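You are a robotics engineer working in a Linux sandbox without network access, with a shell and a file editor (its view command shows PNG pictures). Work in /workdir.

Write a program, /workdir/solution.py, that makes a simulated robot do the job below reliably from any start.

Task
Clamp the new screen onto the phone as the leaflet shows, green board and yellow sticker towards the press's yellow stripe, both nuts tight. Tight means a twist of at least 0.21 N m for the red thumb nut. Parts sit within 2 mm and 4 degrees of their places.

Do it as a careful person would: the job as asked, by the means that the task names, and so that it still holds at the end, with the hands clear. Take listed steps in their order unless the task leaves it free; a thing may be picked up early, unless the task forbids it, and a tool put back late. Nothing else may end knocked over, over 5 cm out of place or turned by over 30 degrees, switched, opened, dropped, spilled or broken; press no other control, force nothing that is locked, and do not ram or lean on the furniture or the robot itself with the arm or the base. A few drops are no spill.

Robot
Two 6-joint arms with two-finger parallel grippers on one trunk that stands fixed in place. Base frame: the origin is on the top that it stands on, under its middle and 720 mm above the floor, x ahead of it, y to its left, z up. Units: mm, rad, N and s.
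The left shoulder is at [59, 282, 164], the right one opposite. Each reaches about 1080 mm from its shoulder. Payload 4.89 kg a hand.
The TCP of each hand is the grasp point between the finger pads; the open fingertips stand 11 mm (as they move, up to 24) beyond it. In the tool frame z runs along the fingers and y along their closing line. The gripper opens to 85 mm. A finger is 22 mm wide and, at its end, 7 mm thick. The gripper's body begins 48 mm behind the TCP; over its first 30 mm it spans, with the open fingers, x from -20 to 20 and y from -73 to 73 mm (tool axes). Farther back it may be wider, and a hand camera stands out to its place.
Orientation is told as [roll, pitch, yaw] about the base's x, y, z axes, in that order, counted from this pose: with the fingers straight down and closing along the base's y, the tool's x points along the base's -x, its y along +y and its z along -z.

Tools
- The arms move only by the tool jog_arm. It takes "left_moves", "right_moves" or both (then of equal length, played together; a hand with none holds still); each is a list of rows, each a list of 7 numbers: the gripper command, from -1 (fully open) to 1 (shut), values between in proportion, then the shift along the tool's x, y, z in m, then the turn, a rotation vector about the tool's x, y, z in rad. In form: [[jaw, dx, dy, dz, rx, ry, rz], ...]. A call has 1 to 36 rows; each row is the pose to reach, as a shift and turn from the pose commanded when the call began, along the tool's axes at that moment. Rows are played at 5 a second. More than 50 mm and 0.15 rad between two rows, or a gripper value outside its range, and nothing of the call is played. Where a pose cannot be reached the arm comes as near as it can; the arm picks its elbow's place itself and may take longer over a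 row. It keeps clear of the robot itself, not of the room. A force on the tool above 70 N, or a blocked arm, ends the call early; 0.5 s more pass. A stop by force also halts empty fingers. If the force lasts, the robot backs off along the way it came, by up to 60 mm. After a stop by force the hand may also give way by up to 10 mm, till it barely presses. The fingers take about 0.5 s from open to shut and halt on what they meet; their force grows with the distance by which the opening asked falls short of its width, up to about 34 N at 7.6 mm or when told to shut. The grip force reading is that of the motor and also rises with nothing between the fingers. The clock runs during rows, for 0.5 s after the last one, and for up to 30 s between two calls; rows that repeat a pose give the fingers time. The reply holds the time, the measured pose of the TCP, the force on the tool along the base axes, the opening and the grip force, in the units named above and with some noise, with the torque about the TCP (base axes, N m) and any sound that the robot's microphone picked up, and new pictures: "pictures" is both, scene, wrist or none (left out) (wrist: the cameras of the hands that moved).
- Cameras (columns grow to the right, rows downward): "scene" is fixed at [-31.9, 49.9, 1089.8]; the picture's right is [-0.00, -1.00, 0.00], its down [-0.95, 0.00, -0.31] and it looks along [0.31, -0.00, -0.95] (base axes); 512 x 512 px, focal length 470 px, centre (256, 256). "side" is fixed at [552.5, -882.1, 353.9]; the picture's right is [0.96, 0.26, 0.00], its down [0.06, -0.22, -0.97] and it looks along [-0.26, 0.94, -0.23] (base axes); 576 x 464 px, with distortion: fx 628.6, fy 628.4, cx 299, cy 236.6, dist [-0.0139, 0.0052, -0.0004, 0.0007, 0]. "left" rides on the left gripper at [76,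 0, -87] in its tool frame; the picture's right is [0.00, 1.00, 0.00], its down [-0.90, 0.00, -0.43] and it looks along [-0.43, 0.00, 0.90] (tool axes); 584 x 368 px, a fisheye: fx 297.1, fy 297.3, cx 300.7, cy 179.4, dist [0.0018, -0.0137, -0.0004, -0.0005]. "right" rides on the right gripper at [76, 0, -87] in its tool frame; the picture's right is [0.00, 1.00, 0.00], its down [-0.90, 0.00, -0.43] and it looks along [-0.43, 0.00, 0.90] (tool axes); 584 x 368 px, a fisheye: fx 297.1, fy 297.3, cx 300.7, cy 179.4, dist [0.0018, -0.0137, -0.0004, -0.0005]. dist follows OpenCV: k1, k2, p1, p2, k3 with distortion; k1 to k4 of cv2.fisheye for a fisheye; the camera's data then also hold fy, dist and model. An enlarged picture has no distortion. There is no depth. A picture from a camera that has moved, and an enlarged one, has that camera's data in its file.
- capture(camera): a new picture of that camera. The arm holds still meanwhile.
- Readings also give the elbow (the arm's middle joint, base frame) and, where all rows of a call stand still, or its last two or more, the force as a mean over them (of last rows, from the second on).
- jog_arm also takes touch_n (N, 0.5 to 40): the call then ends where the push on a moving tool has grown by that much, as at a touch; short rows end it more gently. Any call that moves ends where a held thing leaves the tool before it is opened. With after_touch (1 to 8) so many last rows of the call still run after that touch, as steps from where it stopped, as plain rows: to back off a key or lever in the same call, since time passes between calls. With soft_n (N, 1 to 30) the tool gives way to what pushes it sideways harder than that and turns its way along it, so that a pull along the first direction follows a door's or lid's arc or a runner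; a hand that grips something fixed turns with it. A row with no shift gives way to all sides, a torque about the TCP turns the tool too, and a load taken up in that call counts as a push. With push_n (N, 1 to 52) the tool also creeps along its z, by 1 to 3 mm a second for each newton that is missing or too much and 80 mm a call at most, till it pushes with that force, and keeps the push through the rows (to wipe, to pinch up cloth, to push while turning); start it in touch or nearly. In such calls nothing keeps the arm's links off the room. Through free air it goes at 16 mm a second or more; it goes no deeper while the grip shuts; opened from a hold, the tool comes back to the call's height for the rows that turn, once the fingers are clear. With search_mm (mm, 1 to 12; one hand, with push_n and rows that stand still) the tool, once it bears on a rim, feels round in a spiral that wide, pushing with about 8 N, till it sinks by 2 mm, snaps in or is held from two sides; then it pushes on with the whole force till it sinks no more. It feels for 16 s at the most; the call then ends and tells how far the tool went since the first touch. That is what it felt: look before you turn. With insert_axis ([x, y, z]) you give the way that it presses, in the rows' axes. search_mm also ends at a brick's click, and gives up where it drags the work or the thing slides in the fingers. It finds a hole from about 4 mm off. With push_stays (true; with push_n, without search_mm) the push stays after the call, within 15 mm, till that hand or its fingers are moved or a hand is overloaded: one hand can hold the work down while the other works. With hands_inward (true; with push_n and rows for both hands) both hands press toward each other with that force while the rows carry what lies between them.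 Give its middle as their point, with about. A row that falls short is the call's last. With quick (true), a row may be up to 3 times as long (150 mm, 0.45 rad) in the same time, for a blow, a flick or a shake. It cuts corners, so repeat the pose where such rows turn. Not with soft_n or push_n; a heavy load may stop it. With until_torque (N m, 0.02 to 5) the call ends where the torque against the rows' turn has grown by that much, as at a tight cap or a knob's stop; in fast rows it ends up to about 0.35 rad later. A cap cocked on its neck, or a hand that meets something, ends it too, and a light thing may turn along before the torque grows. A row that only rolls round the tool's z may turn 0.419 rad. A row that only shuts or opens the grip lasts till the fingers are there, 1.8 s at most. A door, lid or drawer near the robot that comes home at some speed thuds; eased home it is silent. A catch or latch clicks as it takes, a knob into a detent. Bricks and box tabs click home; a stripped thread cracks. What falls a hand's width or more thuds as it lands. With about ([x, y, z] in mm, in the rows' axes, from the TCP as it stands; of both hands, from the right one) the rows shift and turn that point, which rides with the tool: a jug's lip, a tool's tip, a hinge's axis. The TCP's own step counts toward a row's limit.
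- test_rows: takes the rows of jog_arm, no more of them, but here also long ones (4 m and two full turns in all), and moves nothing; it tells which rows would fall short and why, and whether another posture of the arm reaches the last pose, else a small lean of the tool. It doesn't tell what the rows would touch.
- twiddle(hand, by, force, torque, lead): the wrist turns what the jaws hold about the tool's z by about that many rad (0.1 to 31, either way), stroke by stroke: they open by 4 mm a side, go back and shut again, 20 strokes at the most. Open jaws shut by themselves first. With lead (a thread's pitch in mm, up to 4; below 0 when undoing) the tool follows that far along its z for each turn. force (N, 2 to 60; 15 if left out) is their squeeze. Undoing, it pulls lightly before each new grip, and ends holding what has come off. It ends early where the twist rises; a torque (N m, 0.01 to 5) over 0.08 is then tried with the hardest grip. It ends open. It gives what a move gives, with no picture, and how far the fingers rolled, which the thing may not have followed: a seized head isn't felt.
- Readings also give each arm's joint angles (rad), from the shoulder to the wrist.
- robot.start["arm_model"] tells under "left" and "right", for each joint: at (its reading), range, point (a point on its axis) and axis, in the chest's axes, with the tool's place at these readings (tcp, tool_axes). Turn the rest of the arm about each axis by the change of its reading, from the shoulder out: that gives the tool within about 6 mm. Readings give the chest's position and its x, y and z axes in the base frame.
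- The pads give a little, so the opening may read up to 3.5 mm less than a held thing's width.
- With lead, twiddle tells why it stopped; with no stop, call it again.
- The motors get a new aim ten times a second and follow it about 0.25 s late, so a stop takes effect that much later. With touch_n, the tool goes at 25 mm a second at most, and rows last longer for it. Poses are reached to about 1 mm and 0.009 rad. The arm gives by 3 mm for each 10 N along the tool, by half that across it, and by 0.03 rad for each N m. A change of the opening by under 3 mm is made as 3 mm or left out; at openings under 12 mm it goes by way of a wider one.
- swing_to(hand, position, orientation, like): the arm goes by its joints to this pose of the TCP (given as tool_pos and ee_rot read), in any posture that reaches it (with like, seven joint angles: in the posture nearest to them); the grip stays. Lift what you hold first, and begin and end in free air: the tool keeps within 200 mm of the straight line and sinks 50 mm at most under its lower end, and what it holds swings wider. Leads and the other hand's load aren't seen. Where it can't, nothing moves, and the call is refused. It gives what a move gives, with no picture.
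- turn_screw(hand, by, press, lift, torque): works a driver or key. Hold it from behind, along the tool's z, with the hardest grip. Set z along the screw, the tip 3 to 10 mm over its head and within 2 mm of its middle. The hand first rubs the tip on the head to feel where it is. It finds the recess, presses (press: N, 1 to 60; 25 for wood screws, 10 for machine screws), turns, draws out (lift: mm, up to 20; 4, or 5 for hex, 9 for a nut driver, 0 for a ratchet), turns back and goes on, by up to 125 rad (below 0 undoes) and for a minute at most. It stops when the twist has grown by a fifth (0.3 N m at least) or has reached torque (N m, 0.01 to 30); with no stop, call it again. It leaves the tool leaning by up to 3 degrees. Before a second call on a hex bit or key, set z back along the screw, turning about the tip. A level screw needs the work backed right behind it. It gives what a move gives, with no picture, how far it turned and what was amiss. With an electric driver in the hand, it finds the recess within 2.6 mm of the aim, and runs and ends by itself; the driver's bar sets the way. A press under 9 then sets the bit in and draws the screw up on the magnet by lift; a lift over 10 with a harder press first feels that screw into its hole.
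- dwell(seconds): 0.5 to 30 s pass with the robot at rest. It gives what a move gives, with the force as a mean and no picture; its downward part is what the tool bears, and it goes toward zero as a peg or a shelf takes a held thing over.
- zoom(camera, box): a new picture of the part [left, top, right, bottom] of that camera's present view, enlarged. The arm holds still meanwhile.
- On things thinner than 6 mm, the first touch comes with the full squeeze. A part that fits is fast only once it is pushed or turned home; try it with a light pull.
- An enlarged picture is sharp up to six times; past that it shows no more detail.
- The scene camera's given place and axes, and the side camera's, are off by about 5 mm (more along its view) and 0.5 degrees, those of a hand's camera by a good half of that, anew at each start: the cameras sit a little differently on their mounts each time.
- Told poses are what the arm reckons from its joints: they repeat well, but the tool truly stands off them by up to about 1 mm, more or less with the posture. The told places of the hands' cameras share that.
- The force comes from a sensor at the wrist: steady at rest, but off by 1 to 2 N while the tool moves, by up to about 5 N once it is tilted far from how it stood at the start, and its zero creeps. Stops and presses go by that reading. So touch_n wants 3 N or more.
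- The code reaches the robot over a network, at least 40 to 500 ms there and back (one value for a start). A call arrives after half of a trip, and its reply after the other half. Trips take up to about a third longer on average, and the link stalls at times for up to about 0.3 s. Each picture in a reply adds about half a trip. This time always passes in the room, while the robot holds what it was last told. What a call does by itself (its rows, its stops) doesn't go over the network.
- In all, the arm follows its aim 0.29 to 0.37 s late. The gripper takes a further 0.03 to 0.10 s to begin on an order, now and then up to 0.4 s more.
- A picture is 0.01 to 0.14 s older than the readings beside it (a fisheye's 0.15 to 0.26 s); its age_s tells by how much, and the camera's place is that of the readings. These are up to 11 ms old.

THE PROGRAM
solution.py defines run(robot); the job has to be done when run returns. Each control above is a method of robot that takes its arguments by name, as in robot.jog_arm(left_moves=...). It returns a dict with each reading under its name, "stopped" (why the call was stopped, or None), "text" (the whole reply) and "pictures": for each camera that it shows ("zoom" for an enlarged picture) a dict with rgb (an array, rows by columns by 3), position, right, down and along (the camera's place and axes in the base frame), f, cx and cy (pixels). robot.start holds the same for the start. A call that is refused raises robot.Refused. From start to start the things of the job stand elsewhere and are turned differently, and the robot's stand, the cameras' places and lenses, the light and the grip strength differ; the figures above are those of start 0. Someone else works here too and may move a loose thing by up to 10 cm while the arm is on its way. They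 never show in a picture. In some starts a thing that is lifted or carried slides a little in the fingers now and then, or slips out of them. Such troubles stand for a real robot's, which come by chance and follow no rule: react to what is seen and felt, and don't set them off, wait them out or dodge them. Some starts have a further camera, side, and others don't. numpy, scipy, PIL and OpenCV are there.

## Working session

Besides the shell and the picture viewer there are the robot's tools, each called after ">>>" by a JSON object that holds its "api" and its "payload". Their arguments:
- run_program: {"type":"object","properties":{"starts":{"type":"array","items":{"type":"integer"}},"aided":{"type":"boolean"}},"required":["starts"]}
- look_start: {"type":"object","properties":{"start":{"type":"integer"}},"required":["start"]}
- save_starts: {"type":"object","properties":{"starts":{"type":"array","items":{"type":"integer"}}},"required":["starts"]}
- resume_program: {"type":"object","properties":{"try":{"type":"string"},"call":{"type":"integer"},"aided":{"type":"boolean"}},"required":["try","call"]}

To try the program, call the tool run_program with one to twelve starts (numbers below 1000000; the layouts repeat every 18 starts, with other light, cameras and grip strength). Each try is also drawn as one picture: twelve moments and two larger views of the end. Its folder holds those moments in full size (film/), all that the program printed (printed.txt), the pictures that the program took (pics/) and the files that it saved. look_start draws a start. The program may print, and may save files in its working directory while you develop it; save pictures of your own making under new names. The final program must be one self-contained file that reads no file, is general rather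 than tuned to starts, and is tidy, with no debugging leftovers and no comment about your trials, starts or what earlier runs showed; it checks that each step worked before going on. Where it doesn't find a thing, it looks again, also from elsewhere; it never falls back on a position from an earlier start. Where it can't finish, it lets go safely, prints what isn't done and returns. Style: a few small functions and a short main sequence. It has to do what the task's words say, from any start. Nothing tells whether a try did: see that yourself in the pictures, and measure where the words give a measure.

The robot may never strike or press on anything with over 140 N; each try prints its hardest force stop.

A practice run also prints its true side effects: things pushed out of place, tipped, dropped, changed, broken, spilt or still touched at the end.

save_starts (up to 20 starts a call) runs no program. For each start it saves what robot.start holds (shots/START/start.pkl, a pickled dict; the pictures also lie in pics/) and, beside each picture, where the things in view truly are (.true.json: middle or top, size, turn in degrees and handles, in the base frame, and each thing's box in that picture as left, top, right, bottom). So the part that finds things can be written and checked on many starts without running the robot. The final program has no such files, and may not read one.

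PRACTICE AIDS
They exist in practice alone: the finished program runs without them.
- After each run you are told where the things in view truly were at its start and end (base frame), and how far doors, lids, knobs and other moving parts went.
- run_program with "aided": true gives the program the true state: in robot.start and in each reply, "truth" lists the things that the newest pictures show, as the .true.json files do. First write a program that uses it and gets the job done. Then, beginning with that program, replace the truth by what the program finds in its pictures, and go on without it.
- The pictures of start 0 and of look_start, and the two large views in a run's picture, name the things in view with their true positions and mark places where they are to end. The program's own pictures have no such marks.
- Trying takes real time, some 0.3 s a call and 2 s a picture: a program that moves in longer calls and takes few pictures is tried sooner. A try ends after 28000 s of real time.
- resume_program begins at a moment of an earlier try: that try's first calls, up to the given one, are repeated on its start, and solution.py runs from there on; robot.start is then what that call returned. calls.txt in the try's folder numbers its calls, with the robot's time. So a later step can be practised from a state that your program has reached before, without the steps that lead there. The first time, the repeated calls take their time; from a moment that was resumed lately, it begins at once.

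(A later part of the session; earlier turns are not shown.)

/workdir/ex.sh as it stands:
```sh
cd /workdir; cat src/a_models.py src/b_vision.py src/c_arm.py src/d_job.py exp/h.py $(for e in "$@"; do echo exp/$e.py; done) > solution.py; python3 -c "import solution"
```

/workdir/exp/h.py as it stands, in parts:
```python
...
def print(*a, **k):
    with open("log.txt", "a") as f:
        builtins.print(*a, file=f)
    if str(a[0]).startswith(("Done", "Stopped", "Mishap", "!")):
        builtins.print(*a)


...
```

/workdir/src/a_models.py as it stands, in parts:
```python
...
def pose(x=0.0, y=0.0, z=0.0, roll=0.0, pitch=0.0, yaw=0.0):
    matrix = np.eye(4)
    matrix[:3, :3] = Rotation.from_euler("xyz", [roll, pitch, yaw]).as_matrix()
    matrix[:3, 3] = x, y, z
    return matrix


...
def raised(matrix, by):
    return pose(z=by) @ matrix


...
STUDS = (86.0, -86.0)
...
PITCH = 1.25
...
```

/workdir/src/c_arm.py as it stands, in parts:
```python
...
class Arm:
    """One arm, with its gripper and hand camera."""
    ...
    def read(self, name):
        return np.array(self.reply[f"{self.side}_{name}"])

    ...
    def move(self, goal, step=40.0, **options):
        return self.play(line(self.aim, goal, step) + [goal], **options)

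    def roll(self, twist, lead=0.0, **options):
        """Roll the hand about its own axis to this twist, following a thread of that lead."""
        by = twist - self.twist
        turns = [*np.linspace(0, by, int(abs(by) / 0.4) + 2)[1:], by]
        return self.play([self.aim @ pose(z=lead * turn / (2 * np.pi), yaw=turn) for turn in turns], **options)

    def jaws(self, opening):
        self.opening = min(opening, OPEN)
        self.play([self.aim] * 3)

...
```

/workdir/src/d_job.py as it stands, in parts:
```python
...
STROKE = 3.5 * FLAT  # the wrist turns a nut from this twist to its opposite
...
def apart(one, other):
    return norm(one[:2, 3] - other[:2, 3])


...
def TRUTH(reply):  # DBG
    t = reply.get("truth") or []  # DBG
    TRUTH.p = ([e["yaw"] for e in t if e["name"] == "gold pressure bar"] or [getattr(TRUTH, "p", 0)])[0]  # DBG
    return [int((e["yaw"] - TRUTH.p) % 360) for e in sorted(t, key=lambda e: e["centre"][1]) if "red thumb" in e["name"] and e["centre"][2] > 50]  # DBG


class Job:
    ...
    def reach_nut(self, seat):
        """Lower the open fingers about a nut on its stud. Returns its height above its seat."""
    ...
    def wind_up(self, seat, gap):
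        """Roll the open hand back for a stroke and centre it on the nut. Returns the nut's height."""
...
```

```bash
cd /workdir && grep -E "saved 9" runs/051_start{19,25,22,30,33}/log.txt; grep -A8 '  turn' runs/051_start22/log.txt | grep -E 'turn|twist' | head -5 | cut -c1-260; cat > exp/n.py <<'E'


CUM = {}


def track(reply):
    a = TRUTH(reply)
    if len(a) == 2:
        for k in (0, 1):
            if k in CUM:
                CUM[k] += (CUM[k, 0] - a[k] + 180) % 360 - 180
            else:
                CUM[k] = (2070, 1935)[k]
            CUM[k, 0] = a[k]


_play = Arm.play


def play(self, poses, **options):
    ok = _play(self, poses, **options)
    track(self.reply)
    return ok


Arm.play = play
cum = lambda: f"(-{CUM[0]} +{CUM[1]})"
SEAT = lambda k: pose(STUDS[1 - k], 0, 57, yaw=np.pi * (k == 0))


def spin(job, k, deg):
    """Fast turning of nut k (0 is -, 1 is +), forward if deg > 0."""
    arm, seat, left = job.arm, SEAT(k), np.radians(deg)
    job.reach_nut(seat)
    gap = 7.5 - CUM[k] / 288
    while abs(left) > 0.05:
        job.wind_up(seat, 7.5 - CUM[k] / 288)
        by = np.clip(left, -2 * STROKE, 2 * STROKE)
        if by < 0:
            arm.roll(STROKE + by)
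        arm.jaws(0)
        for _ in range(2):
            arm.roll(arm.twist - by / 2, PITCH)
        arm.jaws(42)
        left -= by
    print("X spin", "-+"[k], deg, cum())


def feel(job, k, most, torque=0.45, back=0):
    """Slow turning with a log of angle:torque."""
    arm, seat = job.arm, SEAT(k)
    gap = job.wind_up(seat, job.reach_nut(seat))
    way = np.sign(most)
    if way < 0:
        arm.roll(0)
    rest = job.robot.dwell(seconds=0.5)
    force, zero = np.array(rest[f"{arm.side}_contact_force"]), rest[f"{arm.side}_torque"][2]
    arm.jaws(0); arm.move(raised(arm.aim, -1.5))
    for way, most, torque in [(way, abs(most), torque)] + [(-way, back, 0.6)] * (back > 0):
        log, c0, felt = [], CUM[k], 0
        while felt < torque and way * (CUM[k] - c0) < most and abs(arm.twist - 0.1 * way) < 2.95:
            turn = -way * (0.1 if felt < 0.15 and most > 20 else 0.03)
            shift = 0.08 * (arm.read("contact_force") - force - [0, 0, 3]).clip(-4, 4)
            arm.play([pose(*shift) @ arm.aim @ pose(z=PITCH * turn / (2 * np.pi), yaw=turn)] * 2)
            felt = way * (arm.read("torque")[2] - zero)
            log.append((CUM[k], felt, norm(arm.read('contact_force') - force - [0, 0, 3]) > 6))
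        keep = log[:-6][::max(1, len(log) // 10)] + log[-6:]
        print("X feel", "-+"[k], "fwd" if way > 0 else "rev", f"gap {gap:.2f}", " ".join(f"{c % 1000}:{f * 100:.0f}" + "~" * int(n) for c, f, n in keep), cum())
    arm.jaws(42)


def stack(job):
    t = job.arm.reply["truth"]
    print("X stack", [(e["name"].split()[-1], e["foot_top_z"], e["tilt"]) for e in t if 10 < e["centre"][2] < 80 and apart(pose(*e["centre"]), job.press) < 100])


def tighten(job):
    track(job.arm.reply)
    experiment(job)


Job.tighten = tighten
E
cat > exp/v.py <<'E'


def experiment(job):
    print("X", [e for e in job.arm.reply["truth"] if "red thumb" in e["name"]][0], [k for k in job.arm.reply if not k.startswith(("left", "right"))])
    spin(job, 0, -945)
    feel(job, 1, 300, back=10); stack(job)
    feel(job, 1, 300, back=10); stack(job)
    spin(job, 1, -1260)
    spin(job, 0, 945)
    feel(job, 0, 300, back=10); stack(job)
    feel(job, 0, 300, back=10); stack(job)
    spin(job, 0, -1260)
    spin(job, 1, 2070 - CUM[1])
    feel(job, 1, 300, back=10); stack(job)
E
bash ex.sh n v
```

```text
runs/051_start19/log.txt:saved 9 at call 419
runs/051_start25/log.txt:saved 9 at call 384
runs/051_start22/log.txt:saved 9 at call 428
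runs/051_start30/log.txt:saved 9 at call 448
runs/051_start33/log.txt:saved 9 at call 429
  turn -86.0 0.48 [188, 283]
   twist 0.35 no 3 3 3 4 3 3 4 3 3 2 4 3 4 4 3 2 0 2 5 5 5 4 0 -1 5 -1 -7~ -2 -1 -2 -6~ [1, 282]
  turn 86.0 0.36 [262, 68]
   twist 0.35 yes 8~ -7 40 [267, 47]
   twist -0.2 yes 32 15 -21 [267, 48]
```

>>> {"api": "resume_program", "payload": {"try": "051_start19", "call": 419, "aided": true}}

```text
start 19: the program ran to its end; ended at 1459 s after 229 calls; force stops 0; side effects: none; picture: runs/052_start19/film.png
truly, at the start (base frame, mm): red press pad middle [92.0, 172.0, 3.0], turned 124.0 degrees; white phone body middle [307.0, 189.0, 4.0], turned -171.0 degrees; new phone screen middle [418.0, 16.0, 10.0], turned -93.0 degrees; blue press pad middle [98.0, -126.0, 3.0], turned -66.0 degrees; gold pressure bar middle [327.0, 9.0, 5.0], turned -93.0 degrees; white collar middle [340.0, -131.0, 5.0], turned 58.0 degrees; white collar middle [403.0, -218.0, 5.0], turned -81.0 degrees; red thumb nut middle [185.0, -174.0, 8.0], turned -113.0 degrees; red thumb nut middle [285.0, -177.0, 8.0], turned -58.0 degrees; screen press leaflet middle [574.0, 10.0, 133.0], turned -90.0 degrees; small white monitor middle [455.0, -435.0, 43.0], turned -90.0 degrees; monitor rest middle [455.0, -435.0, 9.0], turned -90.0 degrees; black thumb nut middle [373.0, -330.0, 8.0], turned -90.0 degrees; short orange spacer middle [380.0, -407.0, 10.0], turned -90.0 degrees; long black spacer middle [380.0, -475.0, 28.0], turned -90.0 degrees; black thumb nut middle [315.0, -330.0, 8.0], turned -90.0 degrees
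truly, at the end (base frame, mm): red press pad middle [205.0, 13.0, 19.0], turned 79.0 degrees; white phone body middle [205.0, 13.0, 26.0], turned -101.0 degrees; new phone screen middle [205.0, 13.0, 30.0], turned -101.0 degrees; blue press pad middle [205.0, 12.0, 38.0], turned -101.0 degrees; gold pressure bar middle [205.0, 14.0, 46.0], turned -101.0 degrees; white collar middle [189.0, -71.0, 61.0], turned -138.0 degrees; white collar middle [221.0, 98.0, 51.0], turned -113.0 degrees; red thumb nut middle [221.0, 98.0, 64.0], turned 63.0 degrees; red thumb nut middle [189.0, -71.0, 68.0], turned 42.0 degrees
Stopped the press could not be measured
```

```bash
cd /workdir; grep -E '^X|Stopped|Error|heard' runs/052*/log.txt | cut -c1-330
```

```text
X {'name': 'red thumb nut', 'centre': [220.0, 96.0, 65.0], 'size': [30.0, 30.0, 15.0], 'yaw': -160.0, 'tilt': 0, 'foot_top_z': [58.0, 73.0]} ['stopped', 'text', 'time', 'chest position', 'chest axes', 'truth', 'pictures']
X spin - -945 (-1126 +1934)
X feel + fwd gap 0.92 940:4 968:5 997:4 26:3 55:4 84:4 112:4 141:5 170:4 198:4 210:5 216:6 221:5 227:7 233:6 239:5 (-1126 +2239)
X feel + rev gap 0.92 237:1 236:-0 235:-6 235:-3 234:-0 232:-2 230:2 229:-3 (-1126 +2229)
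X stack [('pad', [16.0, 22.0], 0), ('body', [22.0, 30.0], 0), ('screen', [28.0, 32.0], 0), ('pad', [32.0, 38.0], 0), ('bar', [37.0, 51.0], 1), ('collar', [51.0, 60.0], 1), ('collar', [47.0, 57.0], 1), ('nut', [57.0, 72.0], 0), ('nut', [61.0, 76.0], 0), ('press', [0.0, 75.0], 0)]
X feel + fwd gap -0.21 234:4 275:-1 313:-9 350:2 377:-3 418:2 431:28 432:-5 431:22 432:28~ 432:13 432:1~ 432:-1 432:-15~ 430:-7~ 432:-8 (-1179 +2432)
X feel + rev gap -0.21 431:35~ 429:12 428:4 426:8 424:9 423:8 421:8 (-1163 +2421)
X stack [('pad', [16.0, 22.0], 0), ('body', [22.0, 30.0], 0), ('screen', [28.0, 32.0], 0), ('pad', [32.0, 45.0], 3), ('bar', [36.0, 57.0], 3), ('collar', [56.0, 66.0], 0), ('collar', [46.0, 56.0], 3), ('nut', [56.0, 71.0], 0), ('nut', [60.0, 75.0], 0), ('press', [0.0, 75.0], 0)]
Stopped the press could not be measured
```

```bash
cd /workdir && cat > exp/v.py <<'E'


def experiment(job):
    feel(job, 0, 168, back=5)
    feel(job, 1, 270, back=10); stack(job)
    spin(job, 0, -315)
    spin(job, 1, -90)
    feel(job, 1, 130, back=10)
    spin(job, 1, 1700 - CUM[1])
    spin(job, 1, 2070 - CUM[1])
    feel(job, 1, 130, back=10)
    spin(job, 1, 2150 - CUM[1])
    feel(job, 0, 280, back=10)
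    feel(job, 1, 100, back=10)
    feel(job, 0, 100, back=10)
E
bash ex.sh n v
```

```text
(no output)
```

>>> {"api": "resume_program", "payload": {"try": "051_start19", "call": 419, "aided": true}}

```text
start 19: the program ran to its end; ended at 1760 s after 402 calls; force stops 0; side effects: none; picture: runs/053_start19/film.png
truly, at the start (base frame, mm): red press pad middle [92.0, 172.0, 3.0], turned 124.0 degrees; white phone body middle [307.0, 189.0, 4.0], turned -171.0 degrees; new phone screen middle [418.0, 16.0, 10.0], turned -93.0 degrees; blue press pad middle [98.0, -126.0, 3.0], turned -66.0 degrees; gold pressure bar middle [327.0, 9.0, 5.0], turned -93.0 degrees; white collar middle [340.0, -131.0, 5.0], turned 58.0 degrees; white collar middle [403.0, -218.0, 5.0], turned -81.0 degrees; red thumb nut middle [185.0, -174.0, 8.0], turned -113.0 degrees; red thumb nut middle [285.0, -177.0, 8.0], turned -58.0 degrees; screen press leaflet middle [574.0, 10.0, 133.0], turned -90.0 degrees; small white monitor middle [455.0, -435.0, 43.0], turned -90.0 degrees; monitor rest middle [455.0, -435.0, 9.0], turned -90.0 degrees; black thumb nut middle [373.0, -330.0, 8.0], turned -90.0 degrees; short orange spacer middle [380.0, -407.0, 10.0], turned -90.0 degrees; long black spacer middle [380.0, -475.0, 28.0], turned -90.0 degrees; black thumb nut middle [315.0, -330.0, 8.0], turned -90.0 degrees
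truly, at the end (base frame, mm): red press pad middle [220.0, 9.0, 19.0], turned 90.0 degrees; white phone body middle [219.0, 9.0, 26.0], turned -90.0 degrees; new phone screen middle [220.0, 10.0, 30.0], turned -90.0 degrees; blue press pad middle [220.0, 10.0, 35.0], turned -90.0 degrees; gold pressure bar middle [219.0, 10.0, 43.0], turned -90.0 degrees; white collar middle [219.0, -76.0, 52.0], turned -93.0 degrees; white collar middle [219.0, 95.0, 53.0], turned -40.0 degrees; red thumb nut middle [220.0, 96.0, 64.0], turned -10.0 degrees; red thumb nut middle [219.0, -76.0, 64.0], turned 78.0 degrees
Done
```

```bash
cd /workdir; grep -E '^X|Stopped|Error|heard' runs/053*/log.txt | cut -c1-330
```

```text
X feel - fwd gap 0.60 77:4 94:3 111:6 129:4 145:6 163:5 180:7 196:0 214:-1 222:34 227:36 229:40 231:40 232:42 234:45 235:45 237:54 (-2237 +1934)
X feel - rev gap 0.60 237:21 236:26 235:25 233:24 232:27 (-2232 +1934)
X feel + fwd gap 0.69 940:6 963:5 986:6 9:7 32:11 55:6 79:11 102:9 125:8 137:12 143:13 148:13 154:19 156:15 157:61 (-2231 +2157)
X feel + rev gap 0.69 157:-0 157:5 155:12 153:12 152:16 150:8 149:12 147:10 (-2231 +2147)
X stack [('pad', [16.0, 22.0], 0), ('body', [22.0, 30.0], 0), ('screen', [28.0, 32.0], 0), ('pad', [32.0, 38.0], 0), ('bar', [38.0, 48.0], 0), ('collar', [48.0, 57.0], 0), ('collar', [48.0, 57.0], 0), ('nut', [57.0, 72.0], 0), ('nut', [57.0, 72.0], 0), ('press', [0.0, 75.0], 0)]
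X spin - -315 (-2225 +2147)
X spin + -90 (-2225 +2056)
X feel + fwd gap 0.68 63:0 79:7 96:8 113:9 130:10 144:9 156:31 156:26 156:17 156:17 156:13 156:1 156:39 156:57 (-2225 +2156)
X feel + rev gap 0.68 156:18 154:16 153:14 151:15 150:6 148:12 146:7 (-2225 +2146)
X spin + -446 (-2226 +1701)
X spin + 369 (-2226 +2070)
X feel + fwd gap 0.37 76:9 82:12 87:8 93:7 99:11 105:11 110:9 116:11 122:9 128:9 133:13 139:12 145:12 151:16 152:15 154:15 156:19 157:27 157:52 (-2226 +2157)
X feel + rev gap 0.37 157:7 157:8 157:-2 157:6 156:18 154:11 153:11 151:5 149:11 148:9 146:12 (-2226 +2146)
X spin + 4 (-2226 +2150)
X feel - fwd gap 0.14 226:18 226:16 226:15 226:5 226:8 226:59 (-2226 +2150)
X feel - rev gap 0.14 225:-1 225:28 226:41 225:60 (-2225 +2150)
X feel + fwd gap 0.34 155:18 157:19 157:42 157:37 157:32 157:30 157:29 157:26 157:23 156:21 156:18 156:15 156:9 156:1 156:60 (-2224 +2156)
X feel + rev gap 0.34 156:9 154:6 154:9 152:5 150:8 148:13 147:8 145:7 (-2225 +2145)
X feel - fwd gap 0.13 225:15 225:10 225:-8 225:39 225:54 (-2225 +2145)
X feel - rev gap 0.13 225:24 225:38 225:48 224:32 223:38 223:43 222:47 222:46 222:42 221:27 221:45 220:29 220:31 219:35 219:23 218:40 (-2218 +2145)
```

```bash
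cd /workdir && cat > exp/v.py <<'E'


def experiment(job):
    spin(job, 1, 2070 - CUM[1])
    feel(job, 0, 45, back=3)
    feel(job, 1, 150, back=4)
    feel(job, 0, 150, back=4)
    feel(job, 1, 100, back=4)
    feel(job, 0, 100, back=4)
    feel(job, 1, 100, 0.6, back=4)
    feel(job, 0, 100, 0.6, back=4); stack(job)
E
bash ex.sh n v
```

```text
(no output)
```

>>> {"api": "resume_program", "payload": {"try": "051_start19", "call": 419, "aided": true}}

```text
start 19: the program ran to its end; ended at 1483 s after 245 calls; force stops 0; side effects: none; picture: runs/054_start19/film.png
truly, at the start (base frame, mm): red press pad middle [92.0, 172.0, 3.0], turned 124.0 degrees; white phone body middle [307.0, 189.0, 4.0], turned -171.0 degrees; new phone screen middle [418.0, 16.0, 10.0], turned -93.0 degrees; blue press pad middle [98.0, -126.0, 3.0], turned -66.0 degrees; gold pressure bar middle [327.0, 9.0, 5.0], turned -93.0 degrees; white collar middle [340.0, -131.0, 5.0], turned 58.0 degrees; white collar middle [403.0, -218.0, 5.0], turned -81.0 degrees; red thumb nut middle [185.0, -174.0, 8.0], turned -113.0 degrees; red thumb nut middle [285.0, -177.0, 8.0], turned -58.0 degrees; screen press leaflet middle [574.0, 10.0, 133.0], turned -90.0 degrees; small white monitor middle [455.0, -435.0, 43.0], turned -90.0 degrees; monitor rest middle [455.0, -435.0, 9.0], turned -90.0 degrees; black thumb nut middle [373.0, -330.0, 8.0], turned -90.0 degrees; short orange spacer middle [380.0, -407.0, 10.0], turned -90.0 degrees; long black spacer middle [380.0, -475.0, 28.0], turned -90.0 degrees; black thumb nut middle [315.0, -330.0, 8.0], turned -90.0 degrees
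truly, at the end (base frame, mm): red press pad middle [218.0, 9.0, 19.0], turned 90.0 degrees; white phone body middle [218.0, 9.0, 26.0], turned -90.0 degrees; new phone screen middle [218.0, 9.0, 30.0], turned -90.0 degrees; blue press pad middle [218.0, 10.0, 35.0], turned -90.0 degrees; gold pressure bar middle [218.0, 10.0, 43.0], turned -91.0 degrees; white collar middle [217.0, -76.0, 52.0], turned -93.0 degrees; white collar middle [219.0, 95.0, 53.0], turned -35.0 degrees; red thumb nut middle [218.0, 95.0, 65.0], turned -124.0 degrees; red thumb nut middle [217.0, -77.0, 64.0], turned 67.0 degrees
Done
```

>>> {"api": "resume_program", "payload": {"try": "051_start33", "call": 429, "aided": true}}

```text
start 33: the program ran to its end; ended at 1228 s after 214 calls; force stops 0; side effects: none; picture: runs/055_start33/film.png
truly, at the start (base frame, mm): red press pad middle [210.0, 303.0, 3.0], turned -73.0 degrees; white phone body middle [381.0, 252.0, 4.0], turned -22.0 degrees; new phone screen middle [419.0, -8.0, 10.0], turned -96.0 degrees; blue press pad middle [147.0, -187.0, 3.0], turned 90.0 degrees; gold pressure bar middle [325.0, 61.0, 5.0], turned -91.0 degrees; white collar middle [136.0, 71.0, 5.0], turned -17.0 degrees; white collar middle [403.0, -213.0, 5.0], turned 106.0 degrees; red thumb nut middle [405.0, 100.0, 8.0], turned 127.0 degrees; red thumb nut middle [327.0, -115.0, 8.0], turned 65.0 degrees; screen press leaflet middle [574.0, 10.0, 133.0], turned -90.0 degrees; black thumb nut middle [373.0, -330.0, 8.0], turned -90.0 degrees; small white monitor middle [455.0, -435.0, 43.0], turned -90.0 degrees; black thumb nut middle [315.0, -330.0, 8.0], turned -90.0 degrees; monitor rest middle [455.0, -435.0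, 9.0], turned -90.0 degrees; short orange spacer middle [380.0, -407.0, 10.0], turned -90.0 degrees; long black spacer middle [380.0, -475.0, 28.0], turned -90.0 degrees
truly, at the end (base frame, mm): red press pad middle [219.0, 7.0, 19.0], turned -90.0 degrees; white phone body middle [219.0, 7.0, 26.0], turned -90.0 degrees; new phone screen middle [219.0, 7.0, 30.0], turned -90.0 degrees; blue press pad middle [218.0, 8.0, 35.0], turned 90.0 degrees; gold pressure bar middle [219.0, 7.0, 43.0], turned -91.0 degrees; white collar middle [218.0, -78.0, 52.0], turned 147.0 degrees; white collar middle [221.0, 94.0, 53.0], turned 179.0 degrees; red thumb nut middle [220.0, 94.0, 65.0], turned 3.0 degrees; red thumb nut middle [218.0, -78.0, 64.0], turned -142.0 degrees
Done
```

```bash
cd /workdir; grep -hE '^X|Stopped|Error|heard' runs/05[45]*/log.txt | cut -c1-330
```

```text
X spin + 135 (-2070 +2070)
X feel - fwd gap 0.57 77:2 83:5 88:5 94:2 100:5 106:0 111:3 117:3 (-2117 +2070)
X feel - rev gap 0.57 115:1 114:-0 (-2114 +2070)
X feel + fwd gap 0.47 77:2 89:2 101:2 112:3 124:2 136:2 147:3 159:2 171:2 183:3 196:5 202:2 207:3 214:3 220:-2~ 226:2~ (-2113 +2226)
X feel + rev gap 0.47 225:7~ 224:13~ 222:15 (-2114 +2222)
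X feel - fwd gap 0.19 178:1 180:5 190:17 197:21 200:24 204:18 207:31 210:24 211:32 213:36 214:42 216:39 217:47 (-2217 +2259)
X feel - rev gap 0.19 217:26 217:25 215:33 214:38 212:21 (-2212 +2259)
X feel + fwd gap 0.43 259:67 (-2212 +2259)
X feel + rev gap 0.43 259:14 259:44 259:58 259:53 259:54 259:37 259:43 259:31 (-2212 +2259)
X feel - fwd gap 0.17 212:22 213:34 214:43 215:44 217:37 218:32 220:47 (-2220 +2259)
X feel - rev gap 0.17 220:21 219:36 218:22 216:27 (-2216 +2259)
X feel + fwd gap 0.46 258:72 (-2216 +2258)
X feel + rev gap 0.46 258:14 258:39 258:53 258:77 (-2216 +2258)
X feel - fwd gap 0.05 216:-4 219:35 223:50 226:48 228:48 229:44 230:41 231:31 231:30 232:19 232:12 232:8 232:-3 232:56 232:68 (-2232 +2258)
X feel - rev gap 0.05 233:11 232:27 232:50 231:48 230:50 228:36 (-2228 +2258)
X stack [('pad', [16.0, 22.0], 0), ('body', [22.0, 30.0], 0), ('screen', [28.0, 32.0], 0), ('pad', [32.0, 38.0], 0), ('bar', [38.0, 48.0], 0), ('collar', [48.0, 57.0], 0), ('collar', [48.0, 58.0], 1), ('nut', [57.0, 73.0], 1), ('nut', [57.0, 72.0], 0), ('press', [0.0, 75.0], 0)]
X spin + 135 (-2070 +2062)
X feel - fwd gap 0.69 75:3 81:2 87:4 93:2 98:5 104:4 110:3 116:3 (-2116 +2062)
X feel - rev gap 0.69 114:1 112:1 (-2112 +2062)
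X feel + fwd gap 0.50 67:4 78:3 90:4 102:3 113:3 124:5 136:6 147:4 159:5 170:3 182:4 187:3 193:3 199:0 205:3 210:3 216:0~ (-2112 +2216)
X feel + rev gap 0.50 214:9~ 213:2 211:4 (-2112 +2211)
X feel - fwd gap 0.57 211:-7 216:-20 222:9 227:5 232:15~ 233:12~ 237:15~ 240:1~ 245:20~ 246:20 248:22 250:20 251:19 253:22 254:48 (-2254 +2340)
X feel - rev gap 0.57 254:12 254:21 253:36 252:33 251:35 249:41 (-2249 +2340)
X feel + fwd gap 0.70 340:-6 340:43 340:65 (-2249 +2340)
X feel + rev gap 0.70 340:7 340:23 340:54 340:63 (-2249 +2340)
X feel - fwd gap 0.21 252:39 253:40 255:38 256:50 (-2256 +2340)
X feel - rev gap 0.21 256:16 256:28 256:44 254:37 253:23 251:31 (-2251 +2340)
X feel + fwd gap 0.80 340:-15 340:46 340:64 (-2251 +2340)
X feel + rev gap 0.80 340:9 340:38 340:60 (-2251 +2340)
X feel - fwd gap 0.73 252:47 253:48 255:37~ 256:39 258:53 259:65 (-2259 +2340)
X feel - rev gap 0.73 259:-2 259:20 259:35 258:34 256:37 255:40 (-2255 +2340)
X stack [('pad', [16.0, 22.0], 0), ('body', [22.0, 30.0], 0), ('screen', [28.0, 32.0], 0), ('pad', [32.0, 38.0], 0), ('bar', [38.0, 48.0], 0), ('collar', [48.0, 57.0], 0), ('collar', [48.0, 58.0], 1), ('nut', [57.0, 73.0], 1), ('nut', [57.0, 72.0], 0), ('press', [0.0, 75.0], 0)]
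```

```bash
cd /workdir && for s in 4 5 7 9 10; do echo "## $s"; grep '^  turn' runs/041_start$s/log.txt | python3 -c "
import sys,re
c=[2070,2070]
for l in sys.stdin:
    a,b=[[int(x) for x in m.split(',')] for m in re.findall(r'\[([\d, ]+)\]',l)]
    if 'last' in dir():
        for i in (0,1): c[i]+=(last[i]-a[i]+180)%360-180
    c0=list(c)
    for i in (0,1): c[i]+=(a[i]-b[i]+180)%360-180
    last=b; w=l.split(); st=[x.split('/')[0] for x in w if '/' in x]
    print(w[1][0].replace('8','+'),w[4],c0,c,' '.join(st[-16:]))
"; done
```

```text
## 4
- 0.83 [2070, 2070] [2162, 2070] 2 5 3 4 1 4 3 4 4 2 3 3 3 3 1 2
+ 0.6 [2162, 2070] [2162, 2161] 1 -1 -2 0 0 -1 2 1 1 1 3 2 5 7 9 10
- 0.51 [2162, 2161] [2225, 2161] 25 22 18 15 23 20 18 18 9 3 -4 25 26 32 34 36
+ 0.42 [2225, 2161] [2224, 2177] 11 24 27 25 29 16 47
- 0.34 [2225, 2177] [2228, 2177] 43
+ 0.44 [2228, 2176] [2228, 2179] 6 3 -13 27 50
## 5
- 0.9 [2070, 2070] [2162, 2070] 3 3 2 2 2 2 2 3 2 4 2 3 3 2 3 2
+ 0.27 [2162, 2069] [2162, 2161] 3 2 3 3 2 2 3 4 5 4 4 6 4 6 5 5
- 0.32 [2161, 2161] [2205, 2161] -5 8 9 13 18 14 15 21 20 17 23 23 24 23 31 33
+ 0.03 [2205, 2161] [2205, 2173] 16 21 16 29 23 34
- 0.15 [2205, 2173] [2207, 2173] 3 -4 -6 27 34
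+ -0.2 [2207, 2173] [2207, 2177] 1 -3 16 29 32 36
## 7
- 0.79 [2070, 2070] [2162, 2070] 1 1 4 -1 2 2 1 2 2 2 0 0 -1 1 2 2
+ 0.38 [2162, 2069] [2162, 2161] 4 4 4 3 4 5 3 4 3 5 2 4 5 3 5 4
- 0.51 [2161, 2161] [2252, 2161] 3 2 4 1 3 6 4 6 6 8 5 7 8 1 9 9
+ 0.19 [2252, 2160] [2252, 2197] 6 8 15 20 19 25 22 23 24 21 19 27 29 33
- -0.01 [2252, 2197] [2254, 2197] 36
+ -0.21 [2254, 2197] [2254, 2198] 38
- 0.11 [2254, 2198] [2258, 2198] 22 27 34
## 9
- 0.82 [2070, 2070] [2161, 2070] 5 4 4 3 4 4 3 4 4 4 4 4 4 4 4 5
+ 0.67 [2161, 2070] [2161, 2162] 3 2 3 3 2 3 4 3 5 3 4 4 4 6 7 9
- 0.49 [2160, 2162] [2209, 2162] 8 8 9 12 11 19 11 20 23 20 20 19 25 25 32 39
+ 0.21 [2209, 2162] [2209, 2189] 19 19 14 23 21 24 22 29 29 33 37
- 0.25 [2209, 2189] [2210, 2189] 27 43
+ 0.24 [2210, 2189] [2210, 2191] 21 15 11 9 -4 22 44
## 10
- 0.78 [2070, 2070] [2161, 2070] 4 4 4 3 5 3 2 2 2 3 4 3 4 4 -2 5
+ 0.72 [2161, 2070] [2161, 2160] 1 5 7 5 4 4 4 4 4 4 6 4 5 7 8 8
- 0.38 [2161, 2160] [2205, 2160] 13 18 16 21 18 24 20 23 17 11 11 10 1 23 31 40
+ 0.44 [2205, 2160] [2205, 2191] 9 0 8 18 10 19 10 14 21 26 27 44
- 0.46 [2205, 2191] [2207, 2191] 26 19 12 12 8 1 21 39
+ -0.05 [2207, 2191] [2207, 2195] 44
```

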